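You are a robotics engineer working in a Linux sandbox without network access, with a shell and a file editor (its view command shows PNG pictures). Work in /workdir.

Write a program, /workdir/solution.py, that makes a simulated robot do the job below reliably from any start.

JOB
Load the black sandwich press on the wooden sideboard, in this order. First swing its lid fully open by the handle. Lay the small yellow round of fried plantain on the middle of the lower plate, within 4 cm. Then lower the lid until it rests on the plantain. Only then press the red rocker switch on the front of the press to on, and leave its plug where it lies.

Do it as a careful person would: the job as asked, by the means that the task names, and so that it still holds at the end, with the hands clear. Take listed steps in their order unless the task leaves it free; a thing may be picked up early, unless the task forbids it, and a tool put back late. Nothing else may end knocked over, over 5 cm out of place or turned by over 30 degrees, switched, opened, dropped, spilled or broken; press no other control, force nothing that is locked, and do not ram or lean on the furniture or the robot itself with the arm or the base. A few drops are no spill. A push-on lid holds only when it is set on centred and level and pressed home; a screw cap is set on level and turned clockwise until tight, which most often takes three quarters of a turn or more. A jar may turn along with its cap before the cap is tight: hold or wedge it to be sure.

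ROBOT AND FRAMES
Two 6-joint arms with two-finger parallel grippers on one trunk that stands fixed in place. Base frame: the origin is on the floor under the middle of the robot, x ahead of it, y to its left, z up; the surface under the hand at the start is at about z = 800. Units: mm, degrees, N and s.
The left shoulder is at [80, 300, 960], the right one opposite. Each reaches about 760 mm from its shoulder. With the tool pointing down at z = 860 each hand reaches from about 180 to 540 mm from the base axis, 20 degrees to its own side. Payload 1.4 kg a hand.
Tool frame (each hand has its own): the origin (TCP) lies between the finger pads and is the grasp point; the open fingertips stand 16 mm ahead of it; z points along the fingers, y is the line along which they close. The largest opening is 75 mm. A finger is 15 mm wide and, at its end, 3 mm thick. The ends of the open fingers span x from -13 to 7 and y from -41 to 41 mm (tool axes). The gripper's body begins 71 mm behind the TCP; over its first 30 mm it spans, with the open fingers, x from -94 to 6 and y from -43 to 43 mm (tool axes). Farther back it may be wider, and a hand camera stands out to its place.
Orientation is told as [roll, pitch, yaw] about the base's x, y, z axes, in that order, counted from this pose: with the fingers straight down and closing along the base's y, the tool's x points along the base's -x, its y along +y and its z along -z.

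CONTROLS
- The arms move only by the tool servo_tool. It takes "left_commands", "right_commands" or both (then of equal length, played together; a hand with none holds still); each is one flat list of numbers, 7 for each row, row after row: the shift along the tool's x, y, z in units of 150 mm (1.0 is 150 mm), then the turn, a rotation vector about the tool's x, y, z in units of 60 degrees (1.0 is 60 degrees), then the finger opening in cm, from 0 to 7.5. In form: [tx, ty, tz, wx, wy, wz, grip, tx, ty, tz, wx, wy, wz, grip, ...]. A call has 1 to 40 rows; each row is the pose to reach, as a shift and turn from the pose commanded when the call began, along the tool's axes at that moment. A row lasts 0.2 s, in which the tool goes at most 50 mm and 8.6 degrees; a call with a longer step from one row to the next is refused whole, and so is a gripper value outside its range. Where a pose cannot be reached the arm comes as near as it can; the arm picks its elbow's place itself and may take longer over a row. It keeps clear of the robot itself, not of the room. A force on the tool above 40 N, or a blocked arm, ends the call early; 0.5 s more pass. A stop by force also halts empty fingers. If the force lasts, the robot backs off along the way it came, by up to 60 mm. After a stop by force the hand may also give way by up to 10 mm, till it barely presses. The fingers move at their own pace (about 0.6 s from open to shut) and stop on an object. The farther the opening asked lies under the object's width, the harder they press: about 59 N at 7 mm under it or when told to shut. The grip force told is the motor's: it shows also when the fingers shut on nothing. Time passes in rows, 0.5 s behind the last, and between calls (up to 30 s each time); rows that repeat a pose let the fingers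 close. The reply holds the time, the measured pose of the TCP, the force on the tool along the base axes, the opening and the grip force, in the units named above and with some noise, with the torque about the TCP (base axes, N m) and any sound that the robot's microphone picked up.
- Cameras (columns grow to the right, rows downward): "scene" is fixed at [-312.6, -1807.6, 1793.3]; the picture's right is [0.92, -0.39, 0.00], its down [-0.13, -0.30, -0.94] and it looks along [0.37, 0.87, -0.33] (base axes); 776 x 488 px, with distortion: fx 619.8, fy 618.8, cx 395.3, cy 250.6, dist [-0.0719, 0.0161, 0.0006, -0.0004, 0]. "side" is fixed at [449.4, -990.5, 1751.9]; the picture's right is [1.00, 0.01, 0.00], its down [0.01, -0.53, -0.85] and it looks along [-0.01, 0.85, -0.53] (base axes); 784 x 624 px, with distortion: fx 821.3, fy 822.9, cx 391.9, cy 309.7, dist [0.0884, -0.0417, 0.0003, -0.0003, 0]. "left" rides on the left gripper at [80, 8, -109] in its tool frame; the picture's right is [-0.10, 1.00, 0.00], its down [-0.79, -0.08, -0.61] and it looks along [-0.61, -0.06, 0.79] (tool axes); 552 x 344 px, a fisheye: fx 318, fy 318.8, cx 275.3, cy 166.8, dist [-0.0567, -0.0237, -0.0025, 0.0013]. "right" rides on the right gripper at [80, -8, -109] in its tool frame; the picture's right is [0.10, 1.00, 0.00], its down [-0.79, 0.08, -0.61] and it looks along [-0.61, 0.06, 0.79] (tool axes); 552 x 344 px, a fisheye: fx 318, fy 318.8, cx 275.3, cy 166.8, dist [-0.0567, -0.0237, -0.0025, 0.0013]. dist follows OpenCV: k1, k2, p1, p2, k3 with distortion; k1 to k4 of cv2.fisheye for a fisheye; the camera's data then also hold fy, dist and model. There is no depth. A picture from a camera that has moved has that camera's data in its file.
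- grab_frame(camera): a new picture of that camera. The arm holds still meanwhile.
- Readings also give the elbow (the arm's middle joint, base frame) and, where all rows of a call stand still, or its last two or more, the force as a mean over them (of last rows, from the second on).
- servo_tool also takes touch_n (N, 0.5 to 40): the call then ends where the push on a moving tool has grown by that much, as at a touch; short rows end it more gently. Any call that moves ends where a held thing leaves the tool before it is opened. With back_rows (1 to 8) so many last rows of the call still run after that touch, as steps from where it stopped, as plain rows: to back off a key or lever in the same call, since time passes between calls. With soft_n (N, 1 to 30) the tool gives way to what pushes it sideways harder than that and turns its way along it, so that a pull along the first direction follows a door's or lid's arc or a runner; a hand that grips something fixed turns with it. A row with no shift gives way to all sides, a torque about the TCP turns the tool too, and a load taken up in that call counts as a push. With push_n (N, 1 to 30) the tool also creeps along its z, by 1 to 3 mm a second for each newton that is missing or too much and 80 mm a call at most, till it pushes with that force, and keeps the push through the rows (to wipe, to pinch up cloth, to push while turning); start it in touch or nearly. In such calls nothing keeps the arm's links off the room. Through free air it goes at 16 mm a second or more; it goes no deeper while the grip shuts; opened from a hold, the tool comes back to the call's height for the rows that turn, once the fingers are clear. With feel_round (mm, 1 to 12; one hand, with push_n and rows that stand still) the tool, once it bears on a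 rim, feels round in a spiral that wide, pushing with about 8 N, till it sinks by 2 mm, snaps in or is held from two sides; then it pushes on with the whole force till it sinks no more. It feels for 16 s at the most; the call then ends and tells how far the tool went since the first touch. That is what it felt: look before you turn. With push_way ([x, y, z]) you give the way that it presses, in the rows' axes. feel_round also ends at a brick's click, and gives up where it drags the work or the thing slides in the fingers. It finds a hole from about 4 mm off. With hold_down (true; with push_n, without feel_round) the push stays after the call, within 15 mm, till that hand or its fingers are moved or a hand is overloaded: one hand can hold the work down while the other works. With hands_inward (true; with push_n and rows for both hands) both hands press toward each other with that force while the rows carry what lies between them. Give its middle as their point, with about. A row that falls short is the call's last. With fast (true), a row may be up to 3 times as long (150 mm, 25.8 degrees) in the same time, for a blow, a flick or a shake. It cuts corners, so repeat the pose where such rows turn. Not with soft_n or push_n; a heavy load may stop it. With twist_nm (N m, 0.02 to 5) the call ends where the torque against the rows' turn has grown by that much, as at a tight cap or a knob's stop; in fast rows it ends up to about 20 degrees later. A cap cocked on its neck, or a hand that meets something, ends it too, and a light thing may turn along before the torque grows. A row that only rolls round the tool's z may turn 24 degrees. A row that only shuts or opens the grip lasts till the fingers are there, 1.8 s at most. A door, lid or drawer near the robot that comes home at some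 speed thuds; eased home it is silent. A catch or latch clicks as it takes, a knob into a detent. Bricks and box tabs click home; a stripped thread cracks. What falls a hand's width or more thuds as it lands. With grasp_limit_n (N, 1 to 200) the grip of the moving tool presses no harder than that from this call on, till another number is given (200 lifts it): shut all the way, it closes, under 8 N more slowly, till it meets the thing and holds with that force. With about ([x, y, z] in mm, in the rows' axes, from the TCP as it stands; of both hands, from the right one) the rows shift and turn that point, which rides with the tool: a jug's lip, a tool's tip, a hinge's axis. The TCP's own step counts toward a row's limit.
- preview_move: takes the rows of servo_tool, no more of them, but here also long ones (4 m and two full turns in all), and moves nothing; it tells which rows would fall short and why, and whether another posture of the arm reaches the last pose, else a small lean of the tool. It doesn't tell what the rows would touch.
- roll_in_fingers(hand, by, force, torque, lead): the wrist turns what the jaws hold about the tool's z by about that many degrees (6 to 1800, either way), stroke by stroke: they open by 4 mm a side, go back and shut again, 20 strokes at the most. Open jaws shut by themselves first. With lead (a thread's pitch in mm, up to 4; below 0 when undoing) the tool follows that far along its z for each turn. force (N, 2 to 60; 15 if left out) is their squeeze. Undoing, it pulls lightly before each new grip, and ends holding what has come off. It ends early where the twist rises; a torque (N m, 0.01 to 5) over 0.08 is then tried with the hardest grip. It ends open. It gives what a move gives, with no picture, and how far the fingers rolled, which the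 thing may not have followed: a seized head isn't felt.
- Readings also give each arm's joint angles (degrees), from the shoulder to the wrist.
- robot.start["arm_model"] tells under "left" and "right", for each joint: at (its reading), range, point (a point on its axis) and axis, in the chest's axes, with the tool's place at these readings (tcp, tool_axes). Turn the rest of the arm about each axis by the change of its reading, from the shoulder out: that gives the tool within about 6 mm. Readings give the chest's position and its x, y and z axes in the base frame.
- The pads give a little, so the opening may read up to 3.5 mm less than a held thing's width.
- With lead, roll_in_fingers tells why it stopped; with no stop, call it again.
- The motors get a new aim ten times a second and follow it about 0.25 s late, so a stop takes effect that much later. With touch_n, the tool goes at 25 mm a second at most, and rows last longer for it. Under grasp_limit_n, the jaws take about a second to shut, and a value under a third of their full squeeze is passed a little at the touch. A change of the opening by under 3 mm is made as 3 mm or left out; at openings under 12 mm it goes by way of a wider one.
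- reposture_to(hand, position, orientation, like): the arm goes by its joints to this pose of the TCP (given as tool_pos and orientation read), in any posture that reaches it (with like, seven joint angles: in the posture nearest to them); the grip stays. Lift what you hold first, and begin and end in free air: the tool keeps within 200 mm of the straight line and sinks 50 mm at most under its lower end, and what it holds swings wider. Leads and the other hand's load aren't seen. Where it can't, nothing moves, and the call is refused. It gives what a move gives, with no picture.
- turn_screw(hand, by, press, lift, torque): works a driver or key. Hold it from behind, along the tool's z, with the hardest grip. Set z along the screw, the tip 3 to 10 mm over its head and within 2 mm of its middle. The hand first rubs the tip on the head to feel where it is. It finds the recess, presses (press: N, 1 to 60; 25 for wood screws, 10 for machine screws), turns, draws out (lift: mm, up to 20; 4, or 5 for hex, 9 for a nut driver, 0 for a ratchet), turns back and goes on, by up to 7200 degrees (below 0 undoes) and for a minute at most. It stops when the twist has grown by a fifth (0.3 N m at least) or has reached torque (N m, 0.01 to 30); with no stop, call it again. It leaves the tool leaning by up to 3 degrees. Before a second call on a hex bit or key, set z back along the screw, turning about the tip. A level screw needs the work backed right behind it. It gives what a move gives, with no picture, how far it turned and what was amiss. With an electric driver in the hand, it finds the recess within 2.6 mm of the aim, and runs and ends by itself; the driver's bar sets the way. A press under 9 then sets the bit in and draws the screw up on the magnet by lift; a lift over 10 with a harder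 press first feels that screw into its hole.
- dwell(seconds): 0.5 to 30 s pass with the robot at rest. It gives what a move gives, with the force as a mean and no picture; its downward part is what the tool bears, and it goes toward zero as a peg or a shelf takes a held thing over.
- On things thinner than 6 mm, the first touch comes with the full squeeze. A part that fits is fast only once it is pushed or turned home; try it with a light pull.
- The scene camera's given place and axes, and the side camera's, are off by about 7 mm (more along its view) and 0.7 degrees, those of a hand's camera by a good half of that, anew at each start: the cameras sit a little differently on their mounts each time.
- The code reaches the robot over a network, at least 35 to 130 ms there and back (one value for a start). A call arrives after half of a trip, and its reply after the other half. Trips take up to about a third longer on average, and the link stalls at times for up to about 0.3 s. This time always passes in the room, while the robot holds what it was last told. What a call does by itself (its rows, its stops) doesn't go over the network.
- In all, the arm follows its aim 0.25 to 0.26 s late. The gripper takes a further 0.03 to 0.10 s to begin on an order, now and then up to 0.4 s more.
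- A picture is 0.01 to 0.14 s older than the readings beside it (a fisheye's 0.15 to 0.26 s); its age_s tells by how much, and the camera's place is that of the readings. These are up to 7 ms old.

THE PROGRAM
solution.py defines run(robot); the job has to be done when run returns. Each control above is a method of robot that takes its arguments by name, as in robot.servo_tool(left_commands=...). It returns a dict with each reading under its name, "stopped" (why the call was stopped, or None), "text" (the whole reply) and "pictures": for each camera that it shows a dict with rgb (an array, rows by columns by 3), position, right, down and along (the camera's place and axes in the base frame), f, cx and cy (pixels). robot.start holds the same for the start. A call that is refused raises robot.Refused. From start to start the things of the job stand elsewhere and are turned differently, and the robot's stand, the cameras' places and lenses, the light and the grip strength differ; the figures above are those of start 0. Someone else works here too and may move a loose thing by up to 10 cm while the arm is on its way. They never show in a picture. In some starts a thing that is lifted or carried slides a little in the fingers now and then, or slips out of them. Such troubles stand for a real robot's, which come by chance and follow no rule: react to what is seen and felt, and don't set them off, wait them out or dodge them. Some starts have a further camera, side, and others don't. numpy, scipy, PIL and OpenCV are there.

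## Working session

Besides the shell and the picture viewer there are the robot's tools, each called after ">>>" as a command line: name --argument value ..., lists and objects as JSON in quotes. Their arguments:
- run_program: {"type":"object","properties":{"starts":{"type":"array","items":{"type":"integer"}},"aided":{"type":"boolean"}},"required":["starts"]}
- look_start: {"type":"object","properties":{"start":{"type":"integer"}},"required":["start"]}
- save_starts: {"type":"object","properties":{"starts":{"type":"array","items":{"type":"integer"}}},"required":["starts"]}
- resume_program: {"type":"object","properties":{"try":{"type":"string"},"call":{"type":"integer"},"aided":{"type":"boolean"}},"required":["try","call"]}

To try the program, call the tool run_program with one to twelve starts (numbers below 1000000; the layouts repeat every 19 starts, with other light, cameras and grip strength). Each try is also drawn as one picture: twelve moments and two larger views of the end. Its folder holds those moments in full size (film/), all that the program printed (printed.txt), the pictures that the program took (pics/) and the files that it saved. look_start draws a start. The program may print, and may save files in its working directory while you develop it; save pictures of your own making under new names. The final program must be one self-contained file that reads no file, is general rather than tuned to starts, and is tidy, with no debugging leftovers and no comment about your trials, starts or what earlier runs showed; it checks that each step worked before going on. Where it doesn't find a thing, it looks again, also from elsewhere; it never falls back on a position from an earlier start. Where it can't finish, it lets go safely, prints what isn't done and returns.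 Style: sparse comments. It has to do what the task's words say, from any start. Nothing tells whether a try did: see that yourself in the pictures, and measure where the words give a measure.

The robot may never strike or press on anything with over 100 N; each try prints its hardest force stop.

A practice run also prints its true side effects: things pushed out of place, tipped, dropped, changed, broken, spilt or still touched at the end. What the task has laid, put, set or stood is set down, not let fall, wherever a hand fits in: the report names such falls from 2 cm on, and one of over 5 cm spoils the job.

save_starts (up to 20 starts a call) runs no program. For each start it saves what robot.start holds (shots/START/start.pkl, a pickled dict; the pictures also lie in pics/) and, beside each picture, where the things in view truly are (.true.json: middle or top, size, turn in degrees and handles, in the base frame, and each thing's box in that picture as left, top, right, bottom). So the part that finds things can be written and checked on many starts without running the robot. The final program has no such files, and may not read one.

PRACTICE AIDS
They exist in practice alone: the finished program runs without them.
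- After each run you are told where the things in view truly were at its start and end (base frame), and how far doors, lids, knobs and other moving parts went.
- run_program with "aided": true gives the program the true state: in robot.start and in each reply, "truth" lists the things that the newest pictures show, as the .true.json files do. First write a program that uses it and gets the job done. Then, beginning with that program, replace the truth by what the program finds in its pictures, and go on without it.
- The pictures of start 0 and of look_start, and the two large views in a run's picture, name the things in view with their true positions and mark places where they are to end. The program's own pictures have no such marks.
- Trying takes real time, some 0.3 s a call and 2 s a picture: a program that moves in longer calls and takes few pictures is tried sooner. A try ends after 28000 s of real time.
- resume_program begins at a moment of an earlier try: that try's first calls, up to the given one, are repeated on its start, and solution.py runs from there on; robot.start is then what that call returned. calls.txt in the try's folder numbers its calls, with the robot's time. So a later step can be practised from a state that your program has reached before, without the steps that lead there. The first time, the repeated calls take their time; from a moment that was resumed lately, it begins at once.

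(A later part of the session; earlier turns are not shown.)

>>> run_program --starts '[190,191,207,197,205,2093,2017,40213,58121,77004,310007,999331]'

```text
start 190: the program ran to its end; ended at 158 s after 82 calls; force stops 0; side effects: none; picture: runs/026_start190/film.png
truly, at the start (base frame, mm): sandwich press plate middle [522.0, 63.0, 893.0], turned to -0.0 degrees (shut 0.0, open 100.0); fried plantain round middle [346.0, -134.0, 811.0], turned -71.0 degrees; sandwich press switch middle [611.0, -69.0, 828.0], turned to -7.0 degrees (shut -7.0, open 7.0); sandwich press plug middle [429.0, 270.0, 821.0], turned -90.0 degrees; sandwich press cord middle [453.0, 244.0, 837.0]; lantern switch middle [486.0, 380.0, 835.0], turned to -0.0 degrees (shut 0.0, open 44.0); lantern bail middle [504.0, 380.0, 978.0], turned to 0.1 degrees (shut -80.0, open 80.0); storm lantern middle [550.0, 380.0, 897.0], turned -90.0 degrees; sandwich press middle [526.0, 85.0, 834.0], turned -10.0 degrees; storm lantern cord middle [692.0, 285.0, 845.0]; top sideboard drawer middle [464.0, -100.0, 630.0], slid to 0.0 (shut 0.0, open 308.0); storm lantern plug middle [738.0, 250.0, 1000.0], turned -90.0 degrees; radio middle [602.0, -621.0, 896.0], turned -95.0 degrees; radio volume knob middle [546.0, -668.0, 856.0], turned to 0.0 degrees (shut 0.0, open 270.0); radio tuning knob middle [542.0, -715.0, 856.0], turned to 0.0 degrees (shut 0.0, open 270.0)
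truly, at the end (base frame, mm): sandwich press plate middle [523.0, 65.0, 905.0], turned to 5.0 degrees (shut 0.0, open 100.0); fried plantain round middle [522.0, 67.0, 869.0], turned -63.0 degrees; sandwich press switch middle [611.0, -68.0, 827.0], turned to 7.0 degrees (shut -7.0, open 7.0); sandwich press cord middle [453.0, 244.0, 837.0]; sandwich press middle [526.0, 86.0, 834.0], turned -10.0 degrees; lantern bail middle [504.0, 380.0, 978.0], turned to 0.1 degrees (shut -80.0, open 80.0); radio middle [602.0, -621.0, 896.0], turned -95.0 degrees; lantern switch middle [486.0, 380.0, 835.0], turned to -0.0 degrees (shut 0.0, open 44.0); storm lantern middle [550.0, 380.0, 897.0], turned -90.0 degrees; top sideboard drawer middle [464.0, -100.0, 630.0], slid to 0.0 (shut 0.0, open 308.0); radio volume knob middle [546.0, -668.0, 856.0], turned to 0.0 degrees (shut 0.0, open 270.0); storm lantern plug middle [738.0, 250.0, 1000.0], turned -90.0 degrees
truly, parts that move: sandwich press plate turns from 0 (shut) to 100 (open) degrees: -0 at the start, -0 to 100 on the way, 5 at the end; sandwich press switch turns from -7 (shut) to 7 (open) degrees: -7 at the start, -7 to 7 on the way, 7 at the end; lantern switch turns from 0 (shut) to 44 (open) degrees: -0 at the start, -0 to -0 on the way, -0 at the end; lantern bail turns from -80 (shut) to 80 (open) degrees: 0.1 at the start, 0.1 to 0.1 on the way, 0.1 at the end; top sideboard drawer slides from 0 (shut) to 308 (open) mm: 0 at the start, 0 to 0 on the way, 0 at the end; radio volume knob turns from 0 (shut) to 270 (open) degrees: 0 at the start, 0 to 0 on the way, 0 at the end; radio tuning knob turns from 0 (shut) to 270 (open) degrees: 0 at the start, 0 to 0 on the way, 0 at the end; middle sideboard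 drawer slides from 0 (shut) to 308 (open) mm: 0 at the start, 0 to 0 on the way, 0 at the end
The press is loaded, shut on the plantain and switched on.

start 191: the program ran to its end; ended at 166 s after 86 calls; force stops 0; side effects: none; picture: runs/026_start191/film.png
truly, at the start (base frame, mm): sandwich press plate middle [522.0, 63.0, 893.0], turned to -0.0 degrees (shut 0.0, open 100.0); fried plantain round middle [435.0, -140.0, 811.0], turned 115.0 degrees; sandwich press switch middle [611.0, -69.0, 828.0], turned to -7.0 degrees (shut -7.0, open 7.0); sandwich press plug middle [429.0, 270.0, 821.0], turned -90.0 degrees; sandwich press cord middle [453.0, 244.0, 837.0]; lantern switch middle [486.0, 380.0, 835.0], turned to -0.0 degrees (shut 0.0, open 44.0); lantern bail middle [504.0, 380.0, 978.0], turned to 0.1 degrees (shut -80.0, open 80.0); storm lantern middle [550.0, 380.0, 897.0], turned -90.0 degrees; sandwich press middle [526.0, 85.0, 834.0], turned -10.0 degrees; storm lantern cord middle [692.0, 285.0, 845.0]; top sideboard drawer middle [464.0, -100.0, 630.0], slid to 0.0 (shut 0.0, open 308.0); storm lantern plug middle [738.0, 250.0, 1000.0], turned -90.0 degrees; radio middle [602.0, -621.0, 896.0], turned -95.0 degrees; radio volume knob middle [546.0, -668.0, 856.0], turned to 0.0 degrees (shut 0.0, open 270.0); trinket dish middle [410.0, -720.0, 812.0], turned 90.0 degrees; coin middle [432.0, -720.0, 809.0], turned 170.0 degrees
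truly, at the end (base frame, mm): sandwich press plate middle [523.0, 66.0, 906.0], turned to 5.2 degrees (shut 0.0, open 100.0); fried plantain round middle [524.0, 69.0, 869.0], turned 130.0 degrees; sandwich press switch middle [612.0, -67.0, 827.0], turned to 7.0 degrees (shut -7.0, open 7.0); sandwich press cord middle [453.0, 245.0, 837.0]; sandwich press plug middle [429.0, 270.0, 821.0], turned -90.0 degrees; sandwich press middle [526.0, 86.0, 834.0], turned -10.0 degrees; lantern bail middle [504.0, 380.0, 978.0], turned to 0.1 degrees (shut -80.0, open 80.0); radio middle [602.0, -621.0, 896.0], turned -95.0 degrees; lantern switch middle [486.0, 380.0, 835.0], turned to -0.0 degrees (shut 0.0, open 44.0); storm lantern middle [550.0, 380.0, 897.0], turned -90.0 degrees; top sideboard drawer middle [464.0, -100.0, 630.0], slid to 0.0 (shut 0.0, open 308.0); radio volume knob middle [546.0, -668.0, 856.0], turned to 0.0 degrees (shut 0.0, open 270.0); storm lantern plug middle [738.0, 250.0, 1000.0], turned -90.0 degrees
truly, parts that move: sandwich press plate turns from 0 (shut) to 100 (open) degrees: -0 at the start, -0 to 100 on the way, 5.2 at the end; sandwich press switch turns from -7 (shut) to 7 (open) degrees: -7 at the start, -7 to 7 on the way, 7 at the end; lantern switch turns from 0 (shut) to 44 (open) degrees: -0 at the start, -0 to -0 on the way, -0 at the end; lantern bail turns from -80 (shut) to 80 (open) degrees: 0.1 at the start, 0.1 to 0.1 on the way, 0.1 at the end; top sideboard drawer slides from 0 (shut) to 308 (open) mm: 0 at the start, 0 to 0 on the way, 0 at the end; radio volume knob turns from 0 (shut) to 270 (open) degrees: 0 at the start, 0 to 0 on the way, 0 at the end; middle sideboard drawer slides from 0 (shut) to 308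 (open) mm: 0 at the start, 0 to 0 on the way, 0 at the end
The press is loaded, shut on the plantain and switched on.

start 207: the program ran to its end; ended at 163 s after 86 calls; force stops 0; side effects: none; picture: runs/026_start207/film.png
truly, at the start (base frame, mm): sandwich press plate middle [522.0, 63.0, 893.0], turned to -0.0 degrees (shut 0.0, open 100.0); fried plantain round middle [393.0, -135.0, 811.0], turned 117.0 degrees; sandwich press switch middle [611.0, -69.0, 828.0], turned to -7.0 degrees (shut -7.0, open 7.0); sandwich press plug middle [429.0, 270.0, 821.0], turned -90.0 degrees; sandwich press cord middle [453.0, 244.0, 837.0]; lantern bail middle [504.0, 380.0, 978.0], turned to 0.1 degrees (shut -80.0, open 80.0); storm lantern middle [550.0, 380.0, 897.0], turned -90.0 degrees; sandwich press middle [526.0, 85.0, 834.0], turned -10.0 degrees; storm lantern cord middle [692.0, 285.0, 845.0]; top sideboard drawer middle [464.0, -100.0, 630.0], slid to 0.0 (shut 0.0, open 308.0); storm lantern plug middle [738.0, 250.0, 1000.0], turned -90.0 degrees; radio middle [602.0, -621.0, 896.0], turned -95.0 degrees; radio volume knob middle [546.0, -668.0, 856.0], turned to 0.0 degrees (shut 0.0, open 270.0); coin middle [394.0, -704.0, 811.0], turned 129.0 degrees; trinket dish middle [410.0, -720.0, 812.0], turned 90.0 degrees; door key middle [410.0, -720.0, 812.0], turned 120.0 degrees
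truly, at the end (base frame, mm): sandwich press plate middle [523.0, 65.0, 906.0], turned to 5.3 degrees (shut 0.0, open 100.0); fried plantain round middle [525.0, 69.0, 869.0], turned 129.0 degrees; sandwich press switch middle [611.0, -68.0, 827.0], turned to 7.0 degrees (shut -7.0, open 7.0); sandwich press cord middle [453.0, 244.0, 837.0]; sandwich press middle [526.0, 86.0, 834.0], turned -10.0 degrees; lantern bail middle [504.0, 380.0, 978.0], turned to 0.1 degrees (shut -80.0, open 80.0); radio middle [602.0, -621.0, 896.0], turned -95.0 degrees; storm lantern middle [550.0, 380.0, 897.0], turned -90.0 degrees; top sideboard drawer middle [464.0, -100.0, 630.0], slid to 0.0 (shut 0.0, open 308.0); radio volume knob middle [546.0, -668.0, 856.0], turned to 0.0 degrees (shut 0.0, open 270.0); storm lantern plug middle [738.0, 250.0, 1000.0], turned -90.0 degrees
truly, parts that move: sandwich press plate turns from 0 (shut) to 100 (open) degrees: -0 at the start, -0 to 100 on the way, 5.3 at the end; sandwich press switch turns from -7 (shut) to 7 (open) degrees: -7 at the start, -7 to 7 on the way, 7 at the end; lantern bail turns from -80 (shut) to 80 (open) degrees: 0.1 at the start, 0.1 to 0.1 on the way, 0.1 at the end; top sideboard drawer slides from 0 (shut) to 308 (open) mm: 0 at the start, 0 to 0 on the way, 0 at the end; radio volume knob turns from 0 (shut) to 270 (open) degrees: 0 at the start, 0 to 0 on the way, 0 at the end; lantern switch turns from 0 (shut) to 44 (open) degrees: -0 at the start, -0 to -0 on the way, -0 at the end; middle sideboard drawer slides from 0 (shut) to 308 (open) mm: 0 at the start, 0 to 0 on the way, 0 at the end
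The press is loaded, shut on the plantain and switched on.

start 197: the program ran to its end; ended at 163 s after 85 calls; force stops 0; side effects: none; picture: runs/026_start197/film.png
truly, at the start (base frame, mm): sandwich press plate middle [572.0, 113.0, 893.0], turned to -0.0 degrees (shut 0.0, open 100.0); fried plantain round middle [481.0, -203.0, 811.0], turned -162.0 degrees; sandwich press switch middle [661.0, -19.0, 828.0], turned to -7.0 degrees (shut -7.0, open 7.0); sandwich press plug middle [479.0, 320.0, 821.0], turned -90.0 degrees; sandwich press cord middle [503.0, 294.0, 837.0]; lantern switch middle [536.0, 430.0, 835.0], turned to -0.0 degrees (shut 0.0, open 44.0); lantern bail middle [554.0, 430.0, 978.0], turned to 0.1 degrees (shut -80.0, open 80.0); storm lantern middle [600.0, 430.0, 897.0], turned -90.0 degrees; sandwich press middle [576.0, 135.0, 834.0], turned -10.0 degrees; coin middle [444.0, -654.0, 811.0], turned 129.0 degrees; radio middle [652.0, -571.0, 896.0], turned -95.0 degrees; top sideboard drawer middle [514.0, -50.0, 630.0], slid to 0.0 (shut 0.0, open 308.0); radio volume knob middle [596.0, -618.0, 856.0], turned to 0.0 degrees (shut 0.0, open 270.0); trinket dish middle [460.0, -670.0, 812.0], turned 90.0 degrees; door key middle [460.0, -670.0, 812.0], turned 120.0 degrees; coin middle [482.0, -670.0, 809.0], turned 170.0 degrees
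truly, at the end (base frame, mm): sandwich press plate middle [573.0, 115.0, 905.0], turned to 5.1 degrees (shut 0.0, open 100.0); fried plantain round middle [572.0, 118.0, 869.0], turned -134.0 degrees; sandwich press switch middle [661.0, -18.0, 827.0], turned to 7.0 degrees (shut -7.0, open 7.0); sandwich press cord middle [503.0, 295.0, 837.0]; sandwich press plug middle [479.0, 320.0, 821.0], turned -90.0 degrees; sandwich press middle [576.0, 136.0, 834.0], turned -10.0 degrees; lantern bail middle [554.0, 430.0, 978.0], turned to 0.1 degrees (shut -80.0, open 80.0); radio middle [652.0, -571.0, 896.0], turned -95.0 degrees; lantern switch middle [536.0, 430.0, 835.0], turned to -0.0 degrees (shut 0.0, open 44.0); storm lantern middle [600.0, 430.0, 897.0], turned -90.0 degrees; top sideboard drawer middle [514.0, -50.0, 630.0], slid to 0.0 (shut 0.0, open 308.0); radio volume knob middle [596.0, -618.0, 856.0], turned to 0.0 degrees (shut 0.0, open 270.0); storm lantern plug middle [788.0, 300.0, 1000.0], turned -90.0 degrees
truly, parts that move: sandwich press plate turns from 0 (shut) to 100 (open) degrees: -0 at the start, -0 to 100 on the way, 5.1 at the end; sandwich press switch turns from -7 (shut) to 7 (open) degrees: -7 at the start, -7 to 7 on the way, 7 at the end; lantern switch turns from 0 (shut) to 44 (open) degrees: -0 at the start, -0 to -0 on the way, -0 at the end; lantern bail turns from -80 (shut) to 80 (open) degrees: 0.1 at the start, 0.1 to 0.1 on the way, 0.1 at the end; top sideboard drawer slides from 0 (shut) to 308 (open) mm: 0 at the start, 0 to 0 on the way, 0 at the end; radio volume knob turns from 0 (shut) to 270 (open) degrees: 0 at the start, 0 to 0 on the way, 0 at the end; radio tuning knob turns from 0 (shut) to 270 (open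) degrees: 0 at the start, 0 to 0 on the way, 0 at the end; middle sideboard drawer slides from 0 (shut) to 308 (open) mm: 0 at the start, 0 to 0 on the way, 0 at the end
The press is loaded, shut on the plantain and switched on.

start 205: the program ran to its end; ended at 167 s after 84 calls; force stops 0; side effects: none; picture: runs/026_start205/film.png
truly, at the start (base frame, mm): sandwich press plate middle [572.0, 163.0, 893.0], turned to -0.0 degrees (shut 0.0, open 100.0); fried plantain round middle [535.0, -167.0, 811.0], turned 1.0 degrees; sandwich press switch middle [661.0, 31.0, 828.0], turned to -7.0 degrees (shut -7.0, open 7.0); sandwich press plug middle [479.0, 370.0, 821.0], turned -90.0 degrees; sandwich press cord middle [503.0, 344.0, 837.0]; lantern switch middle [536.0, 480.0, 835.0], turned to -0.0 degrees (shut 0.0, open 44.0); sandwich press middle [576.0, 185.0, 834.0], turned -10.0 degrees; lantern bail middle [554.0, 480.0, 978.0], turned to 0.1 degrees (shut -80.0, open 80.0); coin middle [444.0, -604.0, 811.0], turned 129.0 degrees; trinket dish middle [460.0, -620.0, 812.0], turned 90.0 degrees; door key middle [460.0, -620.0, 812.0], turned 120.0 degrees; radio volume knob middle [596.0, -568.0, 856.0], turned to 0.0 degrees (shut 0.0, open 270.0); radio middle [652.0, -521.0, 896.0], turned -95.0 degrees; storm lantern middle [600.0, 480.0, 897.0], turned -90.0 degrees; coin middle [482.0, -620.0, 809.0], turned 170.0 degrees; coin middle [448.0, -640.0, 809.0], turned 90.0 degrees
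truly, at the end (base frame, mm): sandwich press plate middle [573.0, 165.0, 904.0], turned to 4.6 degrees (shut 0.0, open 100.0); fried plantain round middle [559.0, 155.0, 869.0], turned 27.0 degrees; sandwich press switch middle [661.0, 32.0, 827.0], turned to 7.0 degrees (shut -7.0, open 7.0); sandwich press cord middle [503.0, 344.0, 837.0]; sandwich press middle [576.0, 186.0, 834.0], turned -10.0 degrees; lantern bail middle [554.0, 480.0, 978.0], turned to 0.1 degrees (shut -80.0, open 80.0); radio middle [652.0, -521.0, 896.0], turned -95.0 degrees; lantern switch middle [536.0, 480.0, 835.0], turned to -0.0 degrees (shut 0.0, open 44.0); storm lantern middle [600.0, 480.0, 897.0], turned -90.0 degrees; top sideboard drawer middle [514.0, 0.0, 630.0], slid to 0.0 (shut 0.0, open 308.0); radio volume knob middle [596.0, -568.0, 856.0], turned to 0.0 degrees (shut 0.0, open 270.0); storm lantern plug middle [788.0, 350.0, 1000.0], turned -90.0 degrees
truly, parts that move: sandwich press plate turns from 0 (shut) to 100 (open) degrees: -0 at the start, -0 to 100 on the way, 4.6 at the end; sandwich press switch turns from -7 (shut) to 7 (open) degrees: -7 at the start, -7 to 7 on the way, 7 at the end; lantern switch turns from 0 (shut) to 44 (open) degrees: -0 at the start, -0 to -0 on the way, -0 at the end; lantern bail turns from -80 (shut) to 80 (open) degrees: 0.1 at the start, 0.1 to 0.1 on the way, 0.1 at the end; radio volume knob turns from 0 (shut) to 270 (open) degrees: 0 at the start, 0 to 0 on the way, 0 at the end; top sideboard drawer slides from 0 (shut) to 308 (open) mm: 0 at the start, 0 to 0 on the way, 0 at the end; middle sideboard drawer slides from 0 (shut) to 308 (open) mm: 0 at the start, 0 to 0 on the way, 0 at the end
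The press is loaded, shut on the plantain and switched on.

start 2093: the program ran to its end; ended at 213 s after 119 calls; force stops 0; side effects: none; picture: runs/026_start2093/film.png
truly, at the start (base frame, mm): sandwich press plate middle [522.0, 163.0, 893.0], turned to -0.0 degrees (shut 0.0, open 100.0); fried plantain round middle [497.0, -135.0, 811.0], turned 87.0 degrees; sandwich press switch middle [611.0, 31.0, 828.0], turned to -7.0 degrees (shut -7.0, open 7.0); sandwich press plug middle [429.0, 370.0, 821.0], turned -90.0 degrees; sandwich press cord middle [453.0, 344.0, 837.0]; sandwich press middle [526.0, 185.0, 834.0], turned -10.0 degrees; lantern switch middle [486.0, 480.0, 835.0], turned to -0.0 degrees (shut 0.0, open 44.0); lantern bail middle [504.0, 480.0, 978.0], turned to 0.1 degrees (shut -80.0, open 80.0); radio middle [602.0, -521.0, 896.0], turned -95.0 degrees; storm lantern middle [550.0, 480.0, 897.0], turned -90.0 degrees; radio volume knob middle [546.0, -568.0, 856.0], turned to 0.0 degrees (shut 0.0, open 270.0); coin middle [394.0, -604.0, 811.0], turned 129.0 degrees; trinket dish middle [410.0, -620.0, 812.0], turned 90.0 degrees; door key middle [410.0, -620.0, 812.0], turned 120.0 degrees; coin middle [432.0, -620.0, 809.0], turned 170.0 degrees; radio tuning knob middle [542.0, -615.0, 856.0], turned to 0.0 degrees (shut 0.0, open 270.0)
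truly, at the end (base frame, mm): sandwich press plate middle [523.0, 166.0, 905.0], turned to 5.2 degrees (shut 0.0, open 100.0); fried plantain round middle [522.0, 170.0, 869.0], turned 111.0 degrees; sandwich press switch middle [611.0, 32.0, 827.0], turned to 7.0 degrees (shut -7.0, open 7.0); sandwich press cord middle [453.0, 345.0, 837.0]; sandwich press plug middle [429.0, 370.0, 821.0], turned -90.0 degrees; sandwich press middle [526.0, 186.0, 834.0], turned -10.0 degrees; lantern bail middle [504.0, 480.0, 978.0], turned to 0.1 degrees (shut -80.0, open 80.0); radio middle [602.0, -521.0, 896.0], turned -95.0 degrees; lantern switch middle [486.0, 480.0, 835.0], turned to -0.0 degrees (shut 0.0, open 44.0); storm lantern middle [550.0, 480.0, 897.0], turned -90.0 degrees; top sideboard drawer middle [464.0, 0.0, 630.0], slid to 0.0 (shut 0.0, open 308.0); radio volume knob middle [546.0, -568.0, 856.0], turned to 0.0 degrees (shut 0.0, open 270.0); storm lantern plug middle [738.0, 350.0, 1000.0], turned -90.0 degrees
truly, parts that move: sandwich press plate turns from 0 (shut) to 100 (open) degrees: -0 at the start, -0 to 100 on the way, 5.2 at the end; sandwich press switch turns from -7 (shut) to 7 (open) degrees: -7 at the start, -7 to 7 on the way, 7 at the end; lantern switch turns from 0 (shut) to 44 (open) degrees: -0 at the start, -0 to -0 on the way, -0 at the end; lantern bail turns from -80 (shut) to 80 (open) degrees: 0.1 at the start, 0.1 to 0.1 on the way, 0.1 at the end; radio volume knob turns from 0 (shut) to 270 (open) degrees: 0 at the start, 0 to 0 on the way, 0 at the end; radio tuning knob turns from 0 (shut) to 270 (open) degrees: 0 at the start, 0 to 0 on the way, 0 at the end; top sideboard drawer slides from 0 (shut) to 308 (open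) mm: 0 at the start, 0 to 0 on the way, 0 at the end; middle sideboard drawer slides from 0 (shut) to 308 (open) mm: 0 at the start, 0 to 0 on the way, 0 at the end
Trying again to switch the press on: the switch did not go over.
The press is loaded, shut on the plantain and switched on.

start 2017: the program ran to its end; ended at 160 s after 84 calls; force stops 0; side effects: none; picture: runs/026_start2017/film.png
truly, at the start (base frame, mm): sandwich press plate middle [522.0, 163.0, 893.0], turned to -0.0 degrees (shut 0.0, open 100.0); fried plantain round middle [497.0, -135.0, 811.0], turned 87.0 degrees; sandwich press switch middle [611.0, 31.0, 828.0], turned to -7.0 degrees (shut -7.0, open 7.0); sandwich press plug middle [429.0, 370.0, 821.0], turned -90.0 degrees; sandwich press cord middle [453.0, 344.0, 837.0]; sandwich press middle [526.0, 185.0, 834.0], turned -10.0 degrees; lantern switch middle [486.0, 480.0, 835.0], turned to -0.0 degrees (shut 0.0, open 44.0); lantern bail middle [504.0, 480.0, 978.0], turned to 0.1 degrees (shut -80.0, open 80.0); radio middle [602.0, -521.0, 896.0], turned -95.0 degrees; radio volume knob middle [546.0, -568.0, 856.0], turned to 0.0 degrees (shut 0.0, open 270.0); storm lantern middle [550.0, 480.0, 897.0], turned -90.0 degrees; coin middle [394.0, -604.0, 811.0], turned 129.0 degrees; trinket dish middle [410.0, -620.0, 812.0], turned 90.0 degrees; door key middle [410.0, -620.0, 812.0], turned 120.0 degrees; coin middle [432.0, -620.0, 809.0], turned 170.0 degrees; radio tuning knob middle [542.0, -615.0, 856.0], turned to 0.0 degrees (shut 0.0, open 270.0)
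truly, at the end (base frame, mm): sandwich press plate middle [523.0, 165.0, 906.0], turned to 5.3 degrees (shut 0.0, open 100.0); fried plantain round middle [523.0, 171.0, 869.0], turned 107.0 degrees; sandwich press switch middle [611.0, 32.0, 827.0], turned to 7.0 degrees (shut -7.0, open 7.0); sandwich press cord middle [453.0, 345.0, 837.0]; sandwich press middle [526.0, 186.0, 834.0], turned -10.0 degrees; lantern bail middle [504.0, 480.0, 978.0], turned to 0.1 degrees (shut -80.0, open 80.0); radio middle [602.0, -521.0, 896.0], turned -95.0 degrees; lantern switch middle [486.0, 480.0, 835.0], turned to -0.0 degrees (shut 0.0, open 44.0); storm lantern middle [550.0, 480.0, 897.0], turned -90.0 degrees; top sideboard drawer middle [464.0, 0.0, 630.0], slid to 0.0 (shut 0.0, open 308.0); radio volume knob middle [546.0, -568.0, 856.0], turned to 0.0 degrees (shut 0.0, open 270.0); storm lantern plug middle [738.0, 350.0, 1000.0], turned -90.0 degrees
truly, parts that move: sandwich press plate turns from 0 (shut) to 100 (open) degrees: -0 at the start, -0 to 100 on the way, 5.3 at the end; sandwich press switch turns from -7 (shut) to 7 (open) degrees: -7 at the start, -7 to 7 on the way, 7 at the end; lantern switch turns from 0 (shut) to 44 (open) degrees: -0 at the start, -0 to -0 on the way, -0 at the end; lantern bail turns from -80 (shut) to 80 (open) degrees: 0.1 at the start, 0.1 to 0.1 on the way, 0.1 at the end; radio volume knob turns from 0 (shut) to 270 (open) degrees: 0 at the start, 0 to 0 on the way, 0 at the end; radio tuning knob turns from 0 (shut) to 270 (open) degrees: 0 at the start, 0 to 0 on the way, 0 at the end; top sideboard drawer slides from 0 (shut) to 308 (open) mm: 0 at the start, 0 to 0 on the way, 0 at the end; middle sideboard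 drawer slides from 0 (shut) to 308 (open) mm: 0 at the start, 0 to 0 on the way, 0 at the end
The press is loaded, shut on the plantain and switched on.

start 40213: the program ran to its end; ended at 163 s after 87 calls; force stops 0; side effects: none; picture: runs/026_start40213/film.png
truly, at the start (base frame, mm): sandwich press plate middle [522.0, 113.0, 893.0], turned to -0.0 degrees (shut 0.0, open 100.0); fried plantain round middle [516.0, -196.0, 811.0], turned 174.0 degrees; sandwich press switch middle [611.0, -19.0, 828.0], turned to -7.0 degrees (shut -7.0, open 7.0); sandwich press plug middle [429.0, 320.0, 821.0], turned -90.0 degrees; sandwich press cord middle [453.0, 294.0, 837.0]; lantern switch middle [486.0, 430.0, 835.0], turned to -0.0 degrees (shut 0.0, open 44.0); lantern bail middle [504.0, 430.0, 978.0], turned to 0.1 degrees (shut -80.0, open 80.0); storm lantern middle [550.0, 430.0, 897.0], turned -90.0 degrees; sandwich press middle [526.0, 135.0, 834.0], turned -10.0 degrees; radio middle [602.0, -571.0, 896.0], turned -95.0 degrees; radio volume knob middle [546.0, -618.0, 856.0], turned to 0.0 degrees (shut 0.0, open 270.0); coin middle [394.0, -654.0, 811.0], turned 129.0 degrees; top sideboard drawer middle [464.0, -50.0, 630.0], slid to 0.0 (shut 0.0, open 308.0); trinket dish middle [410.0, -670.0, 812.0], turned 90.0 degrees; door key middle [410.0, -670.0, 812.0], turned 120.0 degrees; coin middle [432.0, -670.0, 809.0], turned 170.0 degrees
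truly, at the end (base frame, mm): sandwich press plate middle [523.0, 115.0, 905.0], turned to 4.9 degrees (shut 0.0, open 100.0); fried plantain round middle [518.0, 117.0, 869.0], turned -158.0 degrees; sandwich press switch middle [611.0, -18.0, 827.0], turned to 7.0 degrees (shut -7.0, open 7.0); sandwich press cord middle [453.0, 295.0, 837.0]; sandwich press plug middle [429.0, 320.0, 821.0], turned -90.0 degrees; sandwich press middle [526.0, 136.0, 834.0], turned -10.0 degrees; lantern bail middle [504.0, 430.0, 978.0], turned to 0.1 degrees (shut -80.0, open 80.0); radio middle [602.0, -571.0, 896.0], turned -95.0 degrees; lantern switch middle [486.0, 430.0, 835.0], turned to -0.0 degrees (shut 0.0, open 44.0); storm lantern middle [550.0, 430.0, 897.0], turned -90.0 degrees; top sideboard drawer middle [464.0, -50.0, 630.0], slid to 0.0 (shut 0.0, open 308.0); radio volume knob middle [546.0, -618.0, 856.0], turned to 0.0 degrees (shut 0.0, open 270.0); storm lantern plug middle [738.0, 300.0, 1000.0], turned -90.0 degrees
truly, parts that move: sandwich press plate turns from 0 (shut) to 100 (open) degrees: -0 at the start, -0 to 100 on the way, 4.9 at the end; sandwich press switch turns from -7 (shut) to 7 (open) degrees: -7 at the start, -7 to 7 on the way, 7 at the end; lantern switch turns from 0 (shut) to 44 (open) degrees: -0 at the start, -0 to -0 on the way, -0 at the end; lantern bail turns from -80 (shut) to 80 (open) degrees: 0.1 at the start, 0.1 to 0.1 on the way, 0.1 at the end; radio volume knob turns from 0 (shut) to 270 (open) degrees: 0 at the start, 0 to 0 on the way, 0 at the end; top sideboard drawer slides from 0 (shut) to 308 (open) mm: 0 at the start, 0 to 0 on the way, 0 at the end; radio tuning knob turns from 0 (shut) to 270 (open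) degrees: 0 at the start, 0 to 0 on the way, 0 at the end; middle sideboard drawer slides from 0 (shut) to 308 (open) mm: 0 at the start, 0 to 0 on the way, 0 at the end
The press is loaded, shut on the plantain and switched on.

start 58121: the program ran to its end; ended at 168 s after 86 calls; force stops 0; side effects: none; picture: runs/026_start58121/film.png
truly, at the start (base frame, mm): sandwich press plate middle [522.0, 63.0, 893.0], turned to -0.0 degrees (shut 0.0, open 100.0); fried plantain round middle [346.0, -134.0, 811.0], turned -71.0 degrees; sandwich press switch middle [611.0, -69.0, 828.0], turned to -7.0 degrees (shut -7.0, open 7.0); sandwich press plug middle [429.0, 270.0, 821.0], turned -90.0 degrees; sandwich press cord middle [453.0, 244.0, 837.0]; lantern switch middle [486.0, 380.0, 835.0], turned to -0.0 degrees (shut 0.0, open 44.0); lantern bail middle [504.0, 380.0, 978.0], turned to 0.1 degrees (shut -80.0, open 80.0); storm lantern middle [550.0, 380.0, 897.0], turned -90.0 degrees; sandwich press middle [526.0, 85.0, 834.0], turned -10.0 degrees; storm lantern cord middle [692.0, 285.0, 845.0]; top sideboard drawer middle [464.0, -100.0, 630.0], slid to 0.0 (shut 0.0, open 308.0); storm lantern plug middle [738.0, 250.0, 1000.0], turned -90.0 degrees; radio middle [602.0, -621.0, 896.0], turned -95.0 degrees; radio volume knob middle [546.0, -668.0, 856.0], turned to 0.0 degrees (shut 0.0, open 270.0); coin middle [394.0, -704.0, 811.0], turned 129.0 degrees; trinket dish middle [410.0, -720.0, 812.0], turned 90.0 degrees
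truly, at the end (base frame, mm): sandwich press plate middle [523.0, 65.0, 905.0], turned to 5.0 degrees (shut 0.0, open 100.0); fried plantain round middle [525.0, 71.0, 869.0], turned -62.0 degrees; sandwich press switch middle [611.0, -68.0, 827.0], turned to 7.0 degrees (shut -7.0, open 7.0); sandwich press cord middle [453.0, 244.0, 837.0]; sandwich press plug middle [429.0, 270.0, 821.0], turned -90.0 degrees; sandwich press middle [526.0, 86.0, 834.0], turned -10.0 degrees; lantern bail middle [504.0, 380.0, 978.0], turned to 0.1 degrees (shut -80.0, open 80.0); lantern switch middle [486.0, 380.0, 835.0], turned to -0.0 degrees (shut 0.0, open 44.0); radio middle [602.0, -621.0, 896.0], turned -95.0 degrees; storm lantern middle [550.0, 380.0, 897.0], turned -90.0 degrees; top sideboard drawer middle [464.0, -100.0, 630.0], slid to 0.0 (shut 0.0, open 308.0); radio volume knob middle [546.0, -668.0, 856.0], turned to 0.0 degrees (shut 0.0, open 270.0); storm lantern plug middle [738.0, 250.0, 1000.0], turned -90.0 degrees
truly, parts that move: sandwich press plate turns from 0 (shut) to 100 (open) degrees: -0 at the start, -0 to 100 on the way, 5 at the end; sandwich press switch turns from -7 (shut) to 7 (open) degrees: -7 at the start, -7 to 7 on the way, 7 at the end; lantern switch turns from 0 (shut) to 44 (open) degrees: -0 at the start, -0 to -0 on the way, -0 at the end; lantern bail turns from -80 (shut) to 80 (open) degrees: 0.1 at the start, 0.1 to 0.1 on the way, 0.1 at the end; top sideboard drawer slides from 0 (shut) to 308 (open) mm: 0 at the start, 0 to 0 on the way, 0 at the end; radio volume knob turns from 0 (shut) to 270 (open) degrees: 0 at the start, 0 to 0 on the way, 0 at the end; middle sideboard drawer slides from 0 (shut) to 308 (open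) mm: 0 at the start, 0 to 0 on the way, 0 at the end
The press is loaded, shut on the plantain and switched on.

start 77004: the program ran to its end; ended at 160 s after 83 calls; force stops 0; side effects: none; picture: runs/026_start77004/film.png
truly, at the start (base frame, mm): sandwich press plate middle [522.0, 163.0, 893.0], turned to -0.0 degrees (shut 0.0, open 100.0); fried plantain round middle [341.0, -146.0, 811.0], turned 19.0 degrees; sandwich press switch middle [611.0, 31.0, 828.0], turned to -7.0 degrees (shut -7.0, open 7.0); sandwich press plug middle [429.0, 370.0, 821.0], turned -90.0 degrees; sandwich press cord middle [453.0, 344.0, 837.0]; sandwich press middle [526.0, 185.0, 834.0], turned -10.0 degrees; lantern switch middle [486.0, 480.0, 835.0], turned to -0.0 degrees (shut 0.0, open 44.0); lantern bail middle [504.0, 480.0, 978.0], turned to 0.1 degrees (shut -80.0, open 80.0); radio middle [602.0, -521.0, 896.0], turned -95.0 degrees; storm lantern middle [550.0, 480.0, 897.0], turned -90.0 degrees; radio volume knob middle [546.0, -568.0, 856.0], turned to 0.0 degrees (shut 0.0, open 270.0); coin middle [394.0, -604.0, 811.0], turned 129.0 degrees; trinket dish middle [410.0, -620.0, 812.0], turned 90.0 degrees; door key middle [410.0, -620.0, 812.0], turned 120.0 degrees; coin middle [432.0, -620.0, 809.0], turned 170.0 degrees; radio tuning knob middle [542.0, -615.0, 856.0], turned to 0.0 degrees (shut 0.0, open 270.0)
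truly, at the end (base frame, mm): sandwich press plate middle [523.0, 165.0, 906.0], turned to 5.3 degrees (shut 0.0, open 100.0); fried plantain round middle [524.0, 171.0, 869.0], turned 36.0 degrees; sandwich press switch middle [611.0, 32.0, 827.0], turned to 7.0 degrees (shut -7.0, open 7.0); sandwich press cord middle [453.0, 344.0, 837.0]; sandwich press plug middle [429.0, 370.0, 821.0], turned -90.0 degrees; sandwich press middle [526.0, 186.0, 834.0], turned -10.0 degrees; lantern bail middle [504.0, 480.0, 978.0], turned to 0.1 degrees (shut -80.0, open 80.0); radio middle [602.0, -521.0, 896.0], turned -95.0 degrees; lantern switch middle [486.0, 480.0, 835.0], turned to -0.0 degrees (shut 0.0, open 44.0); storm lantern middle [550.0, 480.0, 897.0], turned -90.0 degrees; top sideboard drawer middle [464.0, 0.0, 630.0], slid to 0.0 (shut 0.0, open 308.0); radio volume knob middle [546.0, -568.0, 856.0], turned to 0.0 degrees (shut 0.0, open 270.0); storm lantern plug middle [738.0, 350.0, 1000.0], turned -90.0 degrees
truly, parts that move: sandwich press plate turns from 0 (shut) to 100 (open) degrees: -0 at the start, -0 to 100 on the way, 5.3 at the end; sandwich press switch turns from -7 (shut) to 7 (open) degrees: -7 at the start, -7 to 7 on the way, 7 at the end; lantern switch turns from 0 (shut) to 44 (open) degrees: -0 at the start, -0 to -0 on the way, -0 at the end; lantern bail turns from -80 (shut) to 80 (open) degrees: 0.1 at the start, 0.1 to 0.1 on the way, 0.1 at the end; radio volume knob turns from 0 (shut) to 270 (open) degrees: 0 at the start, 0 to 0 on the way, 0 at the end; radio tuning knob turns from 0 (shut) to 270 (open) degrees: 0 at the start, 0 to 0 on the way, 0 at the end; top sideboard drawer slides from 0 (shut) to 308 (open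) mm: 0 at the start, 0 to 0 on the way, 0 at the end; middle sideboard drawer slides from 0 (shut) to 308 (open) mm: 0 at the start, 0 to 0 on the way, 0 at the end
The press is loaded, shut on the plantain and switched on.

start 310007: the program ran to its end; ended at 159 s after 82 calls; force stops 0; side effects: none; picture: runs/026_start310007/film.png
truly, at the start (base frame, mm): sandwich press plate middle [522.0, 163.0, 893.0], turned to -0.0 degrees (shut 0.0, open 100.0); fried plantain round middle [497.0, -135.0, 811.0], turned 87.0 degrees; sandwich press switch middle [611.0, 31.0, 828.0], turned to -7.0 degrees (shut -7.0, open 7.0); sandwich press plug middle [429.0, 370.0, 821.0], turned -90.0 degrees; sandwich press cord middle [453.0, 344.0, 837.0]; sandwich press middle [526.0, 185.0, 834.0], turned -10.0 degrees; lantern switch middle [486.0, 480.0, 835.0], turned to -0.0 degrees (shut 0.0, open 44.0); lantern bail middle [504.0, 480.0, 978.0], turned to 0.1 degrees (shut -80.0, open 80.0); radio middle [602.0, -521.0, 896.0], turned -95.0 degrees; radio volume knob middle [546.0, -568.0, 856.0], turned to 0.0 degrees (shut 0.0, open 270.0); storm lantern middle [550.0, 480.0, 897.0], turned -90.0 degrees; coin middle [394.0, -604.0, 811.0], turned 129.0 degrees; trinket dish middle [410.0, -620.0, 812.0], turned 90.0 degrees; door key middle [410.0, -620.0, 812.0], turned 120.0 degrees; coin middle [432.0, -620.0, 809.0], turned 170.0 degrees; radio tuning knob middle [542.0, -615.0, 856.0], turned to 0.0 degrees (shut 0.0, open 270.0)
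truly, at the end (base frame, mm): sandwich press plate middle [523.0, 165.0, 905.0], turned to 5.1 degrees (shut 0.0, open 100.0); fried plantain round middle [521.0, 167.0, 869.0], turned 111.0 degrees; sandwich press switch middle [611.0, 32.0, 827.0], turned to 7.0 degrees (shut -7.0, open 7.0); sandwich press cord middle [453.0, 344.0, 837.0]; sandwich press middle [526.0, 186.0, 834.0], turned -10.0 degrees; lantern bail middle [504.0, 480.0, 978.0], turned to 0.1 degrees (shut -80.0, open 80.0); radio middle [602.0, -521.0, 896.0], turned -95.0 degrees; storm lantern middle [550.0, 480.0, 897.0], turned -90.0 degrees; radio volume knob middle [546.0, -568.0, 856.0], turned to 0.0 degrees (shut 0.0, open 270.0); storm lantern plug middle [738.0, 350.0, 1000.0], turned -90.0 degrees
truly, parts that move: sandwich press plate turns from 0 (shut) to 100 (open) degrees: -0 at the start, -0 to 100 on the way, 5.1 at the end; sandwich press switch turns from -7 (shut) to 7 (open) degrees: -7 at the start, -7 to 7 on the way, 7 at the end; lantern switch turns from 0 (shut) to 44 (open) degrees: -0 at the start, -0 to -0 on the way, -0 at the end; lantern bail turns from -80 (shut) to 80 (open) degrees: 0.1 at the start, 0.1 to 0.1 on the way, 0.1 at the end; radio volume knob turns from 0 (shut) to 270 (open) degrees: 0 at the start, 0 to 0 on the way, 0 at the end; radio tuning knob turns from 0 (shut) to 270 (open) degrees: 0 at the start, 0 to 0 on the way, 0 at the end; top sideboard drawer slides from 0 (shut) to 308 (open) mm: 0 at the start, 0 to 0 on the way, 0 at the end
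The press is loaded, shut on the plantain and switched on.

start 999331: the program ran to its end; ended at 168 s after 87 calls; force stops 0; side effects: none; picture: runs/026_start999331/film.png
truly, at the start (base frame, mm): sandwich press plate middle [572.0, 113.0, 893.0], turned to -0.0 degrees (shut 0.0, open 100.0); fried plantain round middle [481.0, -203.0, 811.0], turned -162.0 degrees; sandwich press switch middle [661.0, -19.0, 828.0], turned to -7.0 degrees (shut -7.0, open 7.0); sandwich press plug middle [479.0, 320.0, 821.0], turned -90.0 degrees; sandwich press cord middle [503.0, 294.0, 837.0]; lantern switch middle [536.0, 430.0, 835.0], turned to -0.0 degrees (shut 0.0, open 44.0); lantern bail middle [554.0, 430.0, 978.0], turned to 0.1 degrees (shut -80.0, open 80.0); storm lantern middle [600.0, 430.0, 897.0], turned -90.0 degrees; sandwich press middle [576.0, 135.0, 834.0], turned -10.0 degrees; coin middle [444.0, -654.0, 811.0], turned 129.0 degrees; radio middle [652.0, -571.0, 896.0], turned -95.0 degrees; radio volume knob middle [596.0, -618.0, 856.0], turned to 0.0 degrees (shut 0.0, open 270.0); top sideboard drawer middle [514.0, -50.0, 630.0], slid to 0.0 (shut 0.0, open 308.0); trinket dish middle [460.0, -670.0, 812.0], turned 90.0 degrees; door key middle [460.0, -670.0, 812.0], turned 120.0 degrees; coin middle [482.0, -670.0, 809.0], turned 170.0 degrees
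truly, at the end (base frame, mm): sandwich press plate middle [573.0, 115.0, 906.0], turned to 5.2 degrees (shut 0.0, open 100.0); fried plantain round middle [571.0, 119.0, 869.0], turned -135.0 degrees; sandwich press switch middle [661.0, -18.0, 827.0], turned to 7.0 degrees (shut -7.0, open 7.0); sandwich press cord middle [503.0, 295.0, 837.0]; sandwich press middle [576.0, 136.0, 834.0], turned -10.0 degrees; lantern bail middle [554.0, 430.0, 978.0], turned to 0.1 degrees (shut -80.0, open 80.0); radio middle [652.0, -571.0, 896.0], turned -95.0 degrees; lantern switch middle [536.0, 430.0, 835.0], turned to -0.0 degrees (shut 0.0, open 44.0); storm lantern middle [600.0, 430.0, 897.0], turned -90.0 degrees; top sideboard drawer middle [514.0, -50.0, 630.0], slid to 0.0 (shut 0.0, open 308.0); radio volume knob middle [596.0, -618.0, 856.0], turned to 0.0 degrees (shut 0.0, open 270.0); storm lantern plug middle [788.0, 300.0, 1000.0], turned -90.0 degrees
truly, parts that move: sandwich press plate turns from 0 (shut) to 100 (open) degrees: -0 at the start, -0 to 100 on the way, 5.2 at the end; sandwich press switch turns from -7 (shut) to 7 (open) degrees: -7 at the start, -7 to 7 on the way, 7 at the end; lantern switch turns from 0 (shut) to 44 (open) degrees: -0 at the start, -0 to -0 on the way, -0 at the end; lantern bail turns from -80 (shut) to 80 (open) degrees: 0.1 at the start, 0.1 to 0.1 on the way, 0.1 at the end; radio volume knob turns from 0 (shut) to 270 (open) degrees: 0 at the start, 0 to 0 on the way, 0 at the end; top sideboard drawer slides from 0 (shut) to 308 (open) mm: 0 at the start, 0 to 0 on the way, 0 at the end; radio tuning knob turns from 0 (shut) to 270 (open) degrees: 0 at the start, 0 to 0 on the way, 0 at the end; middle sideboard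 drawer slides from 0 (shut) to 308 (open) mm: 0 at the start, 0 to 0 on the way, 0 at the end
The press is loaded, shut on the plantain and switched on.
```

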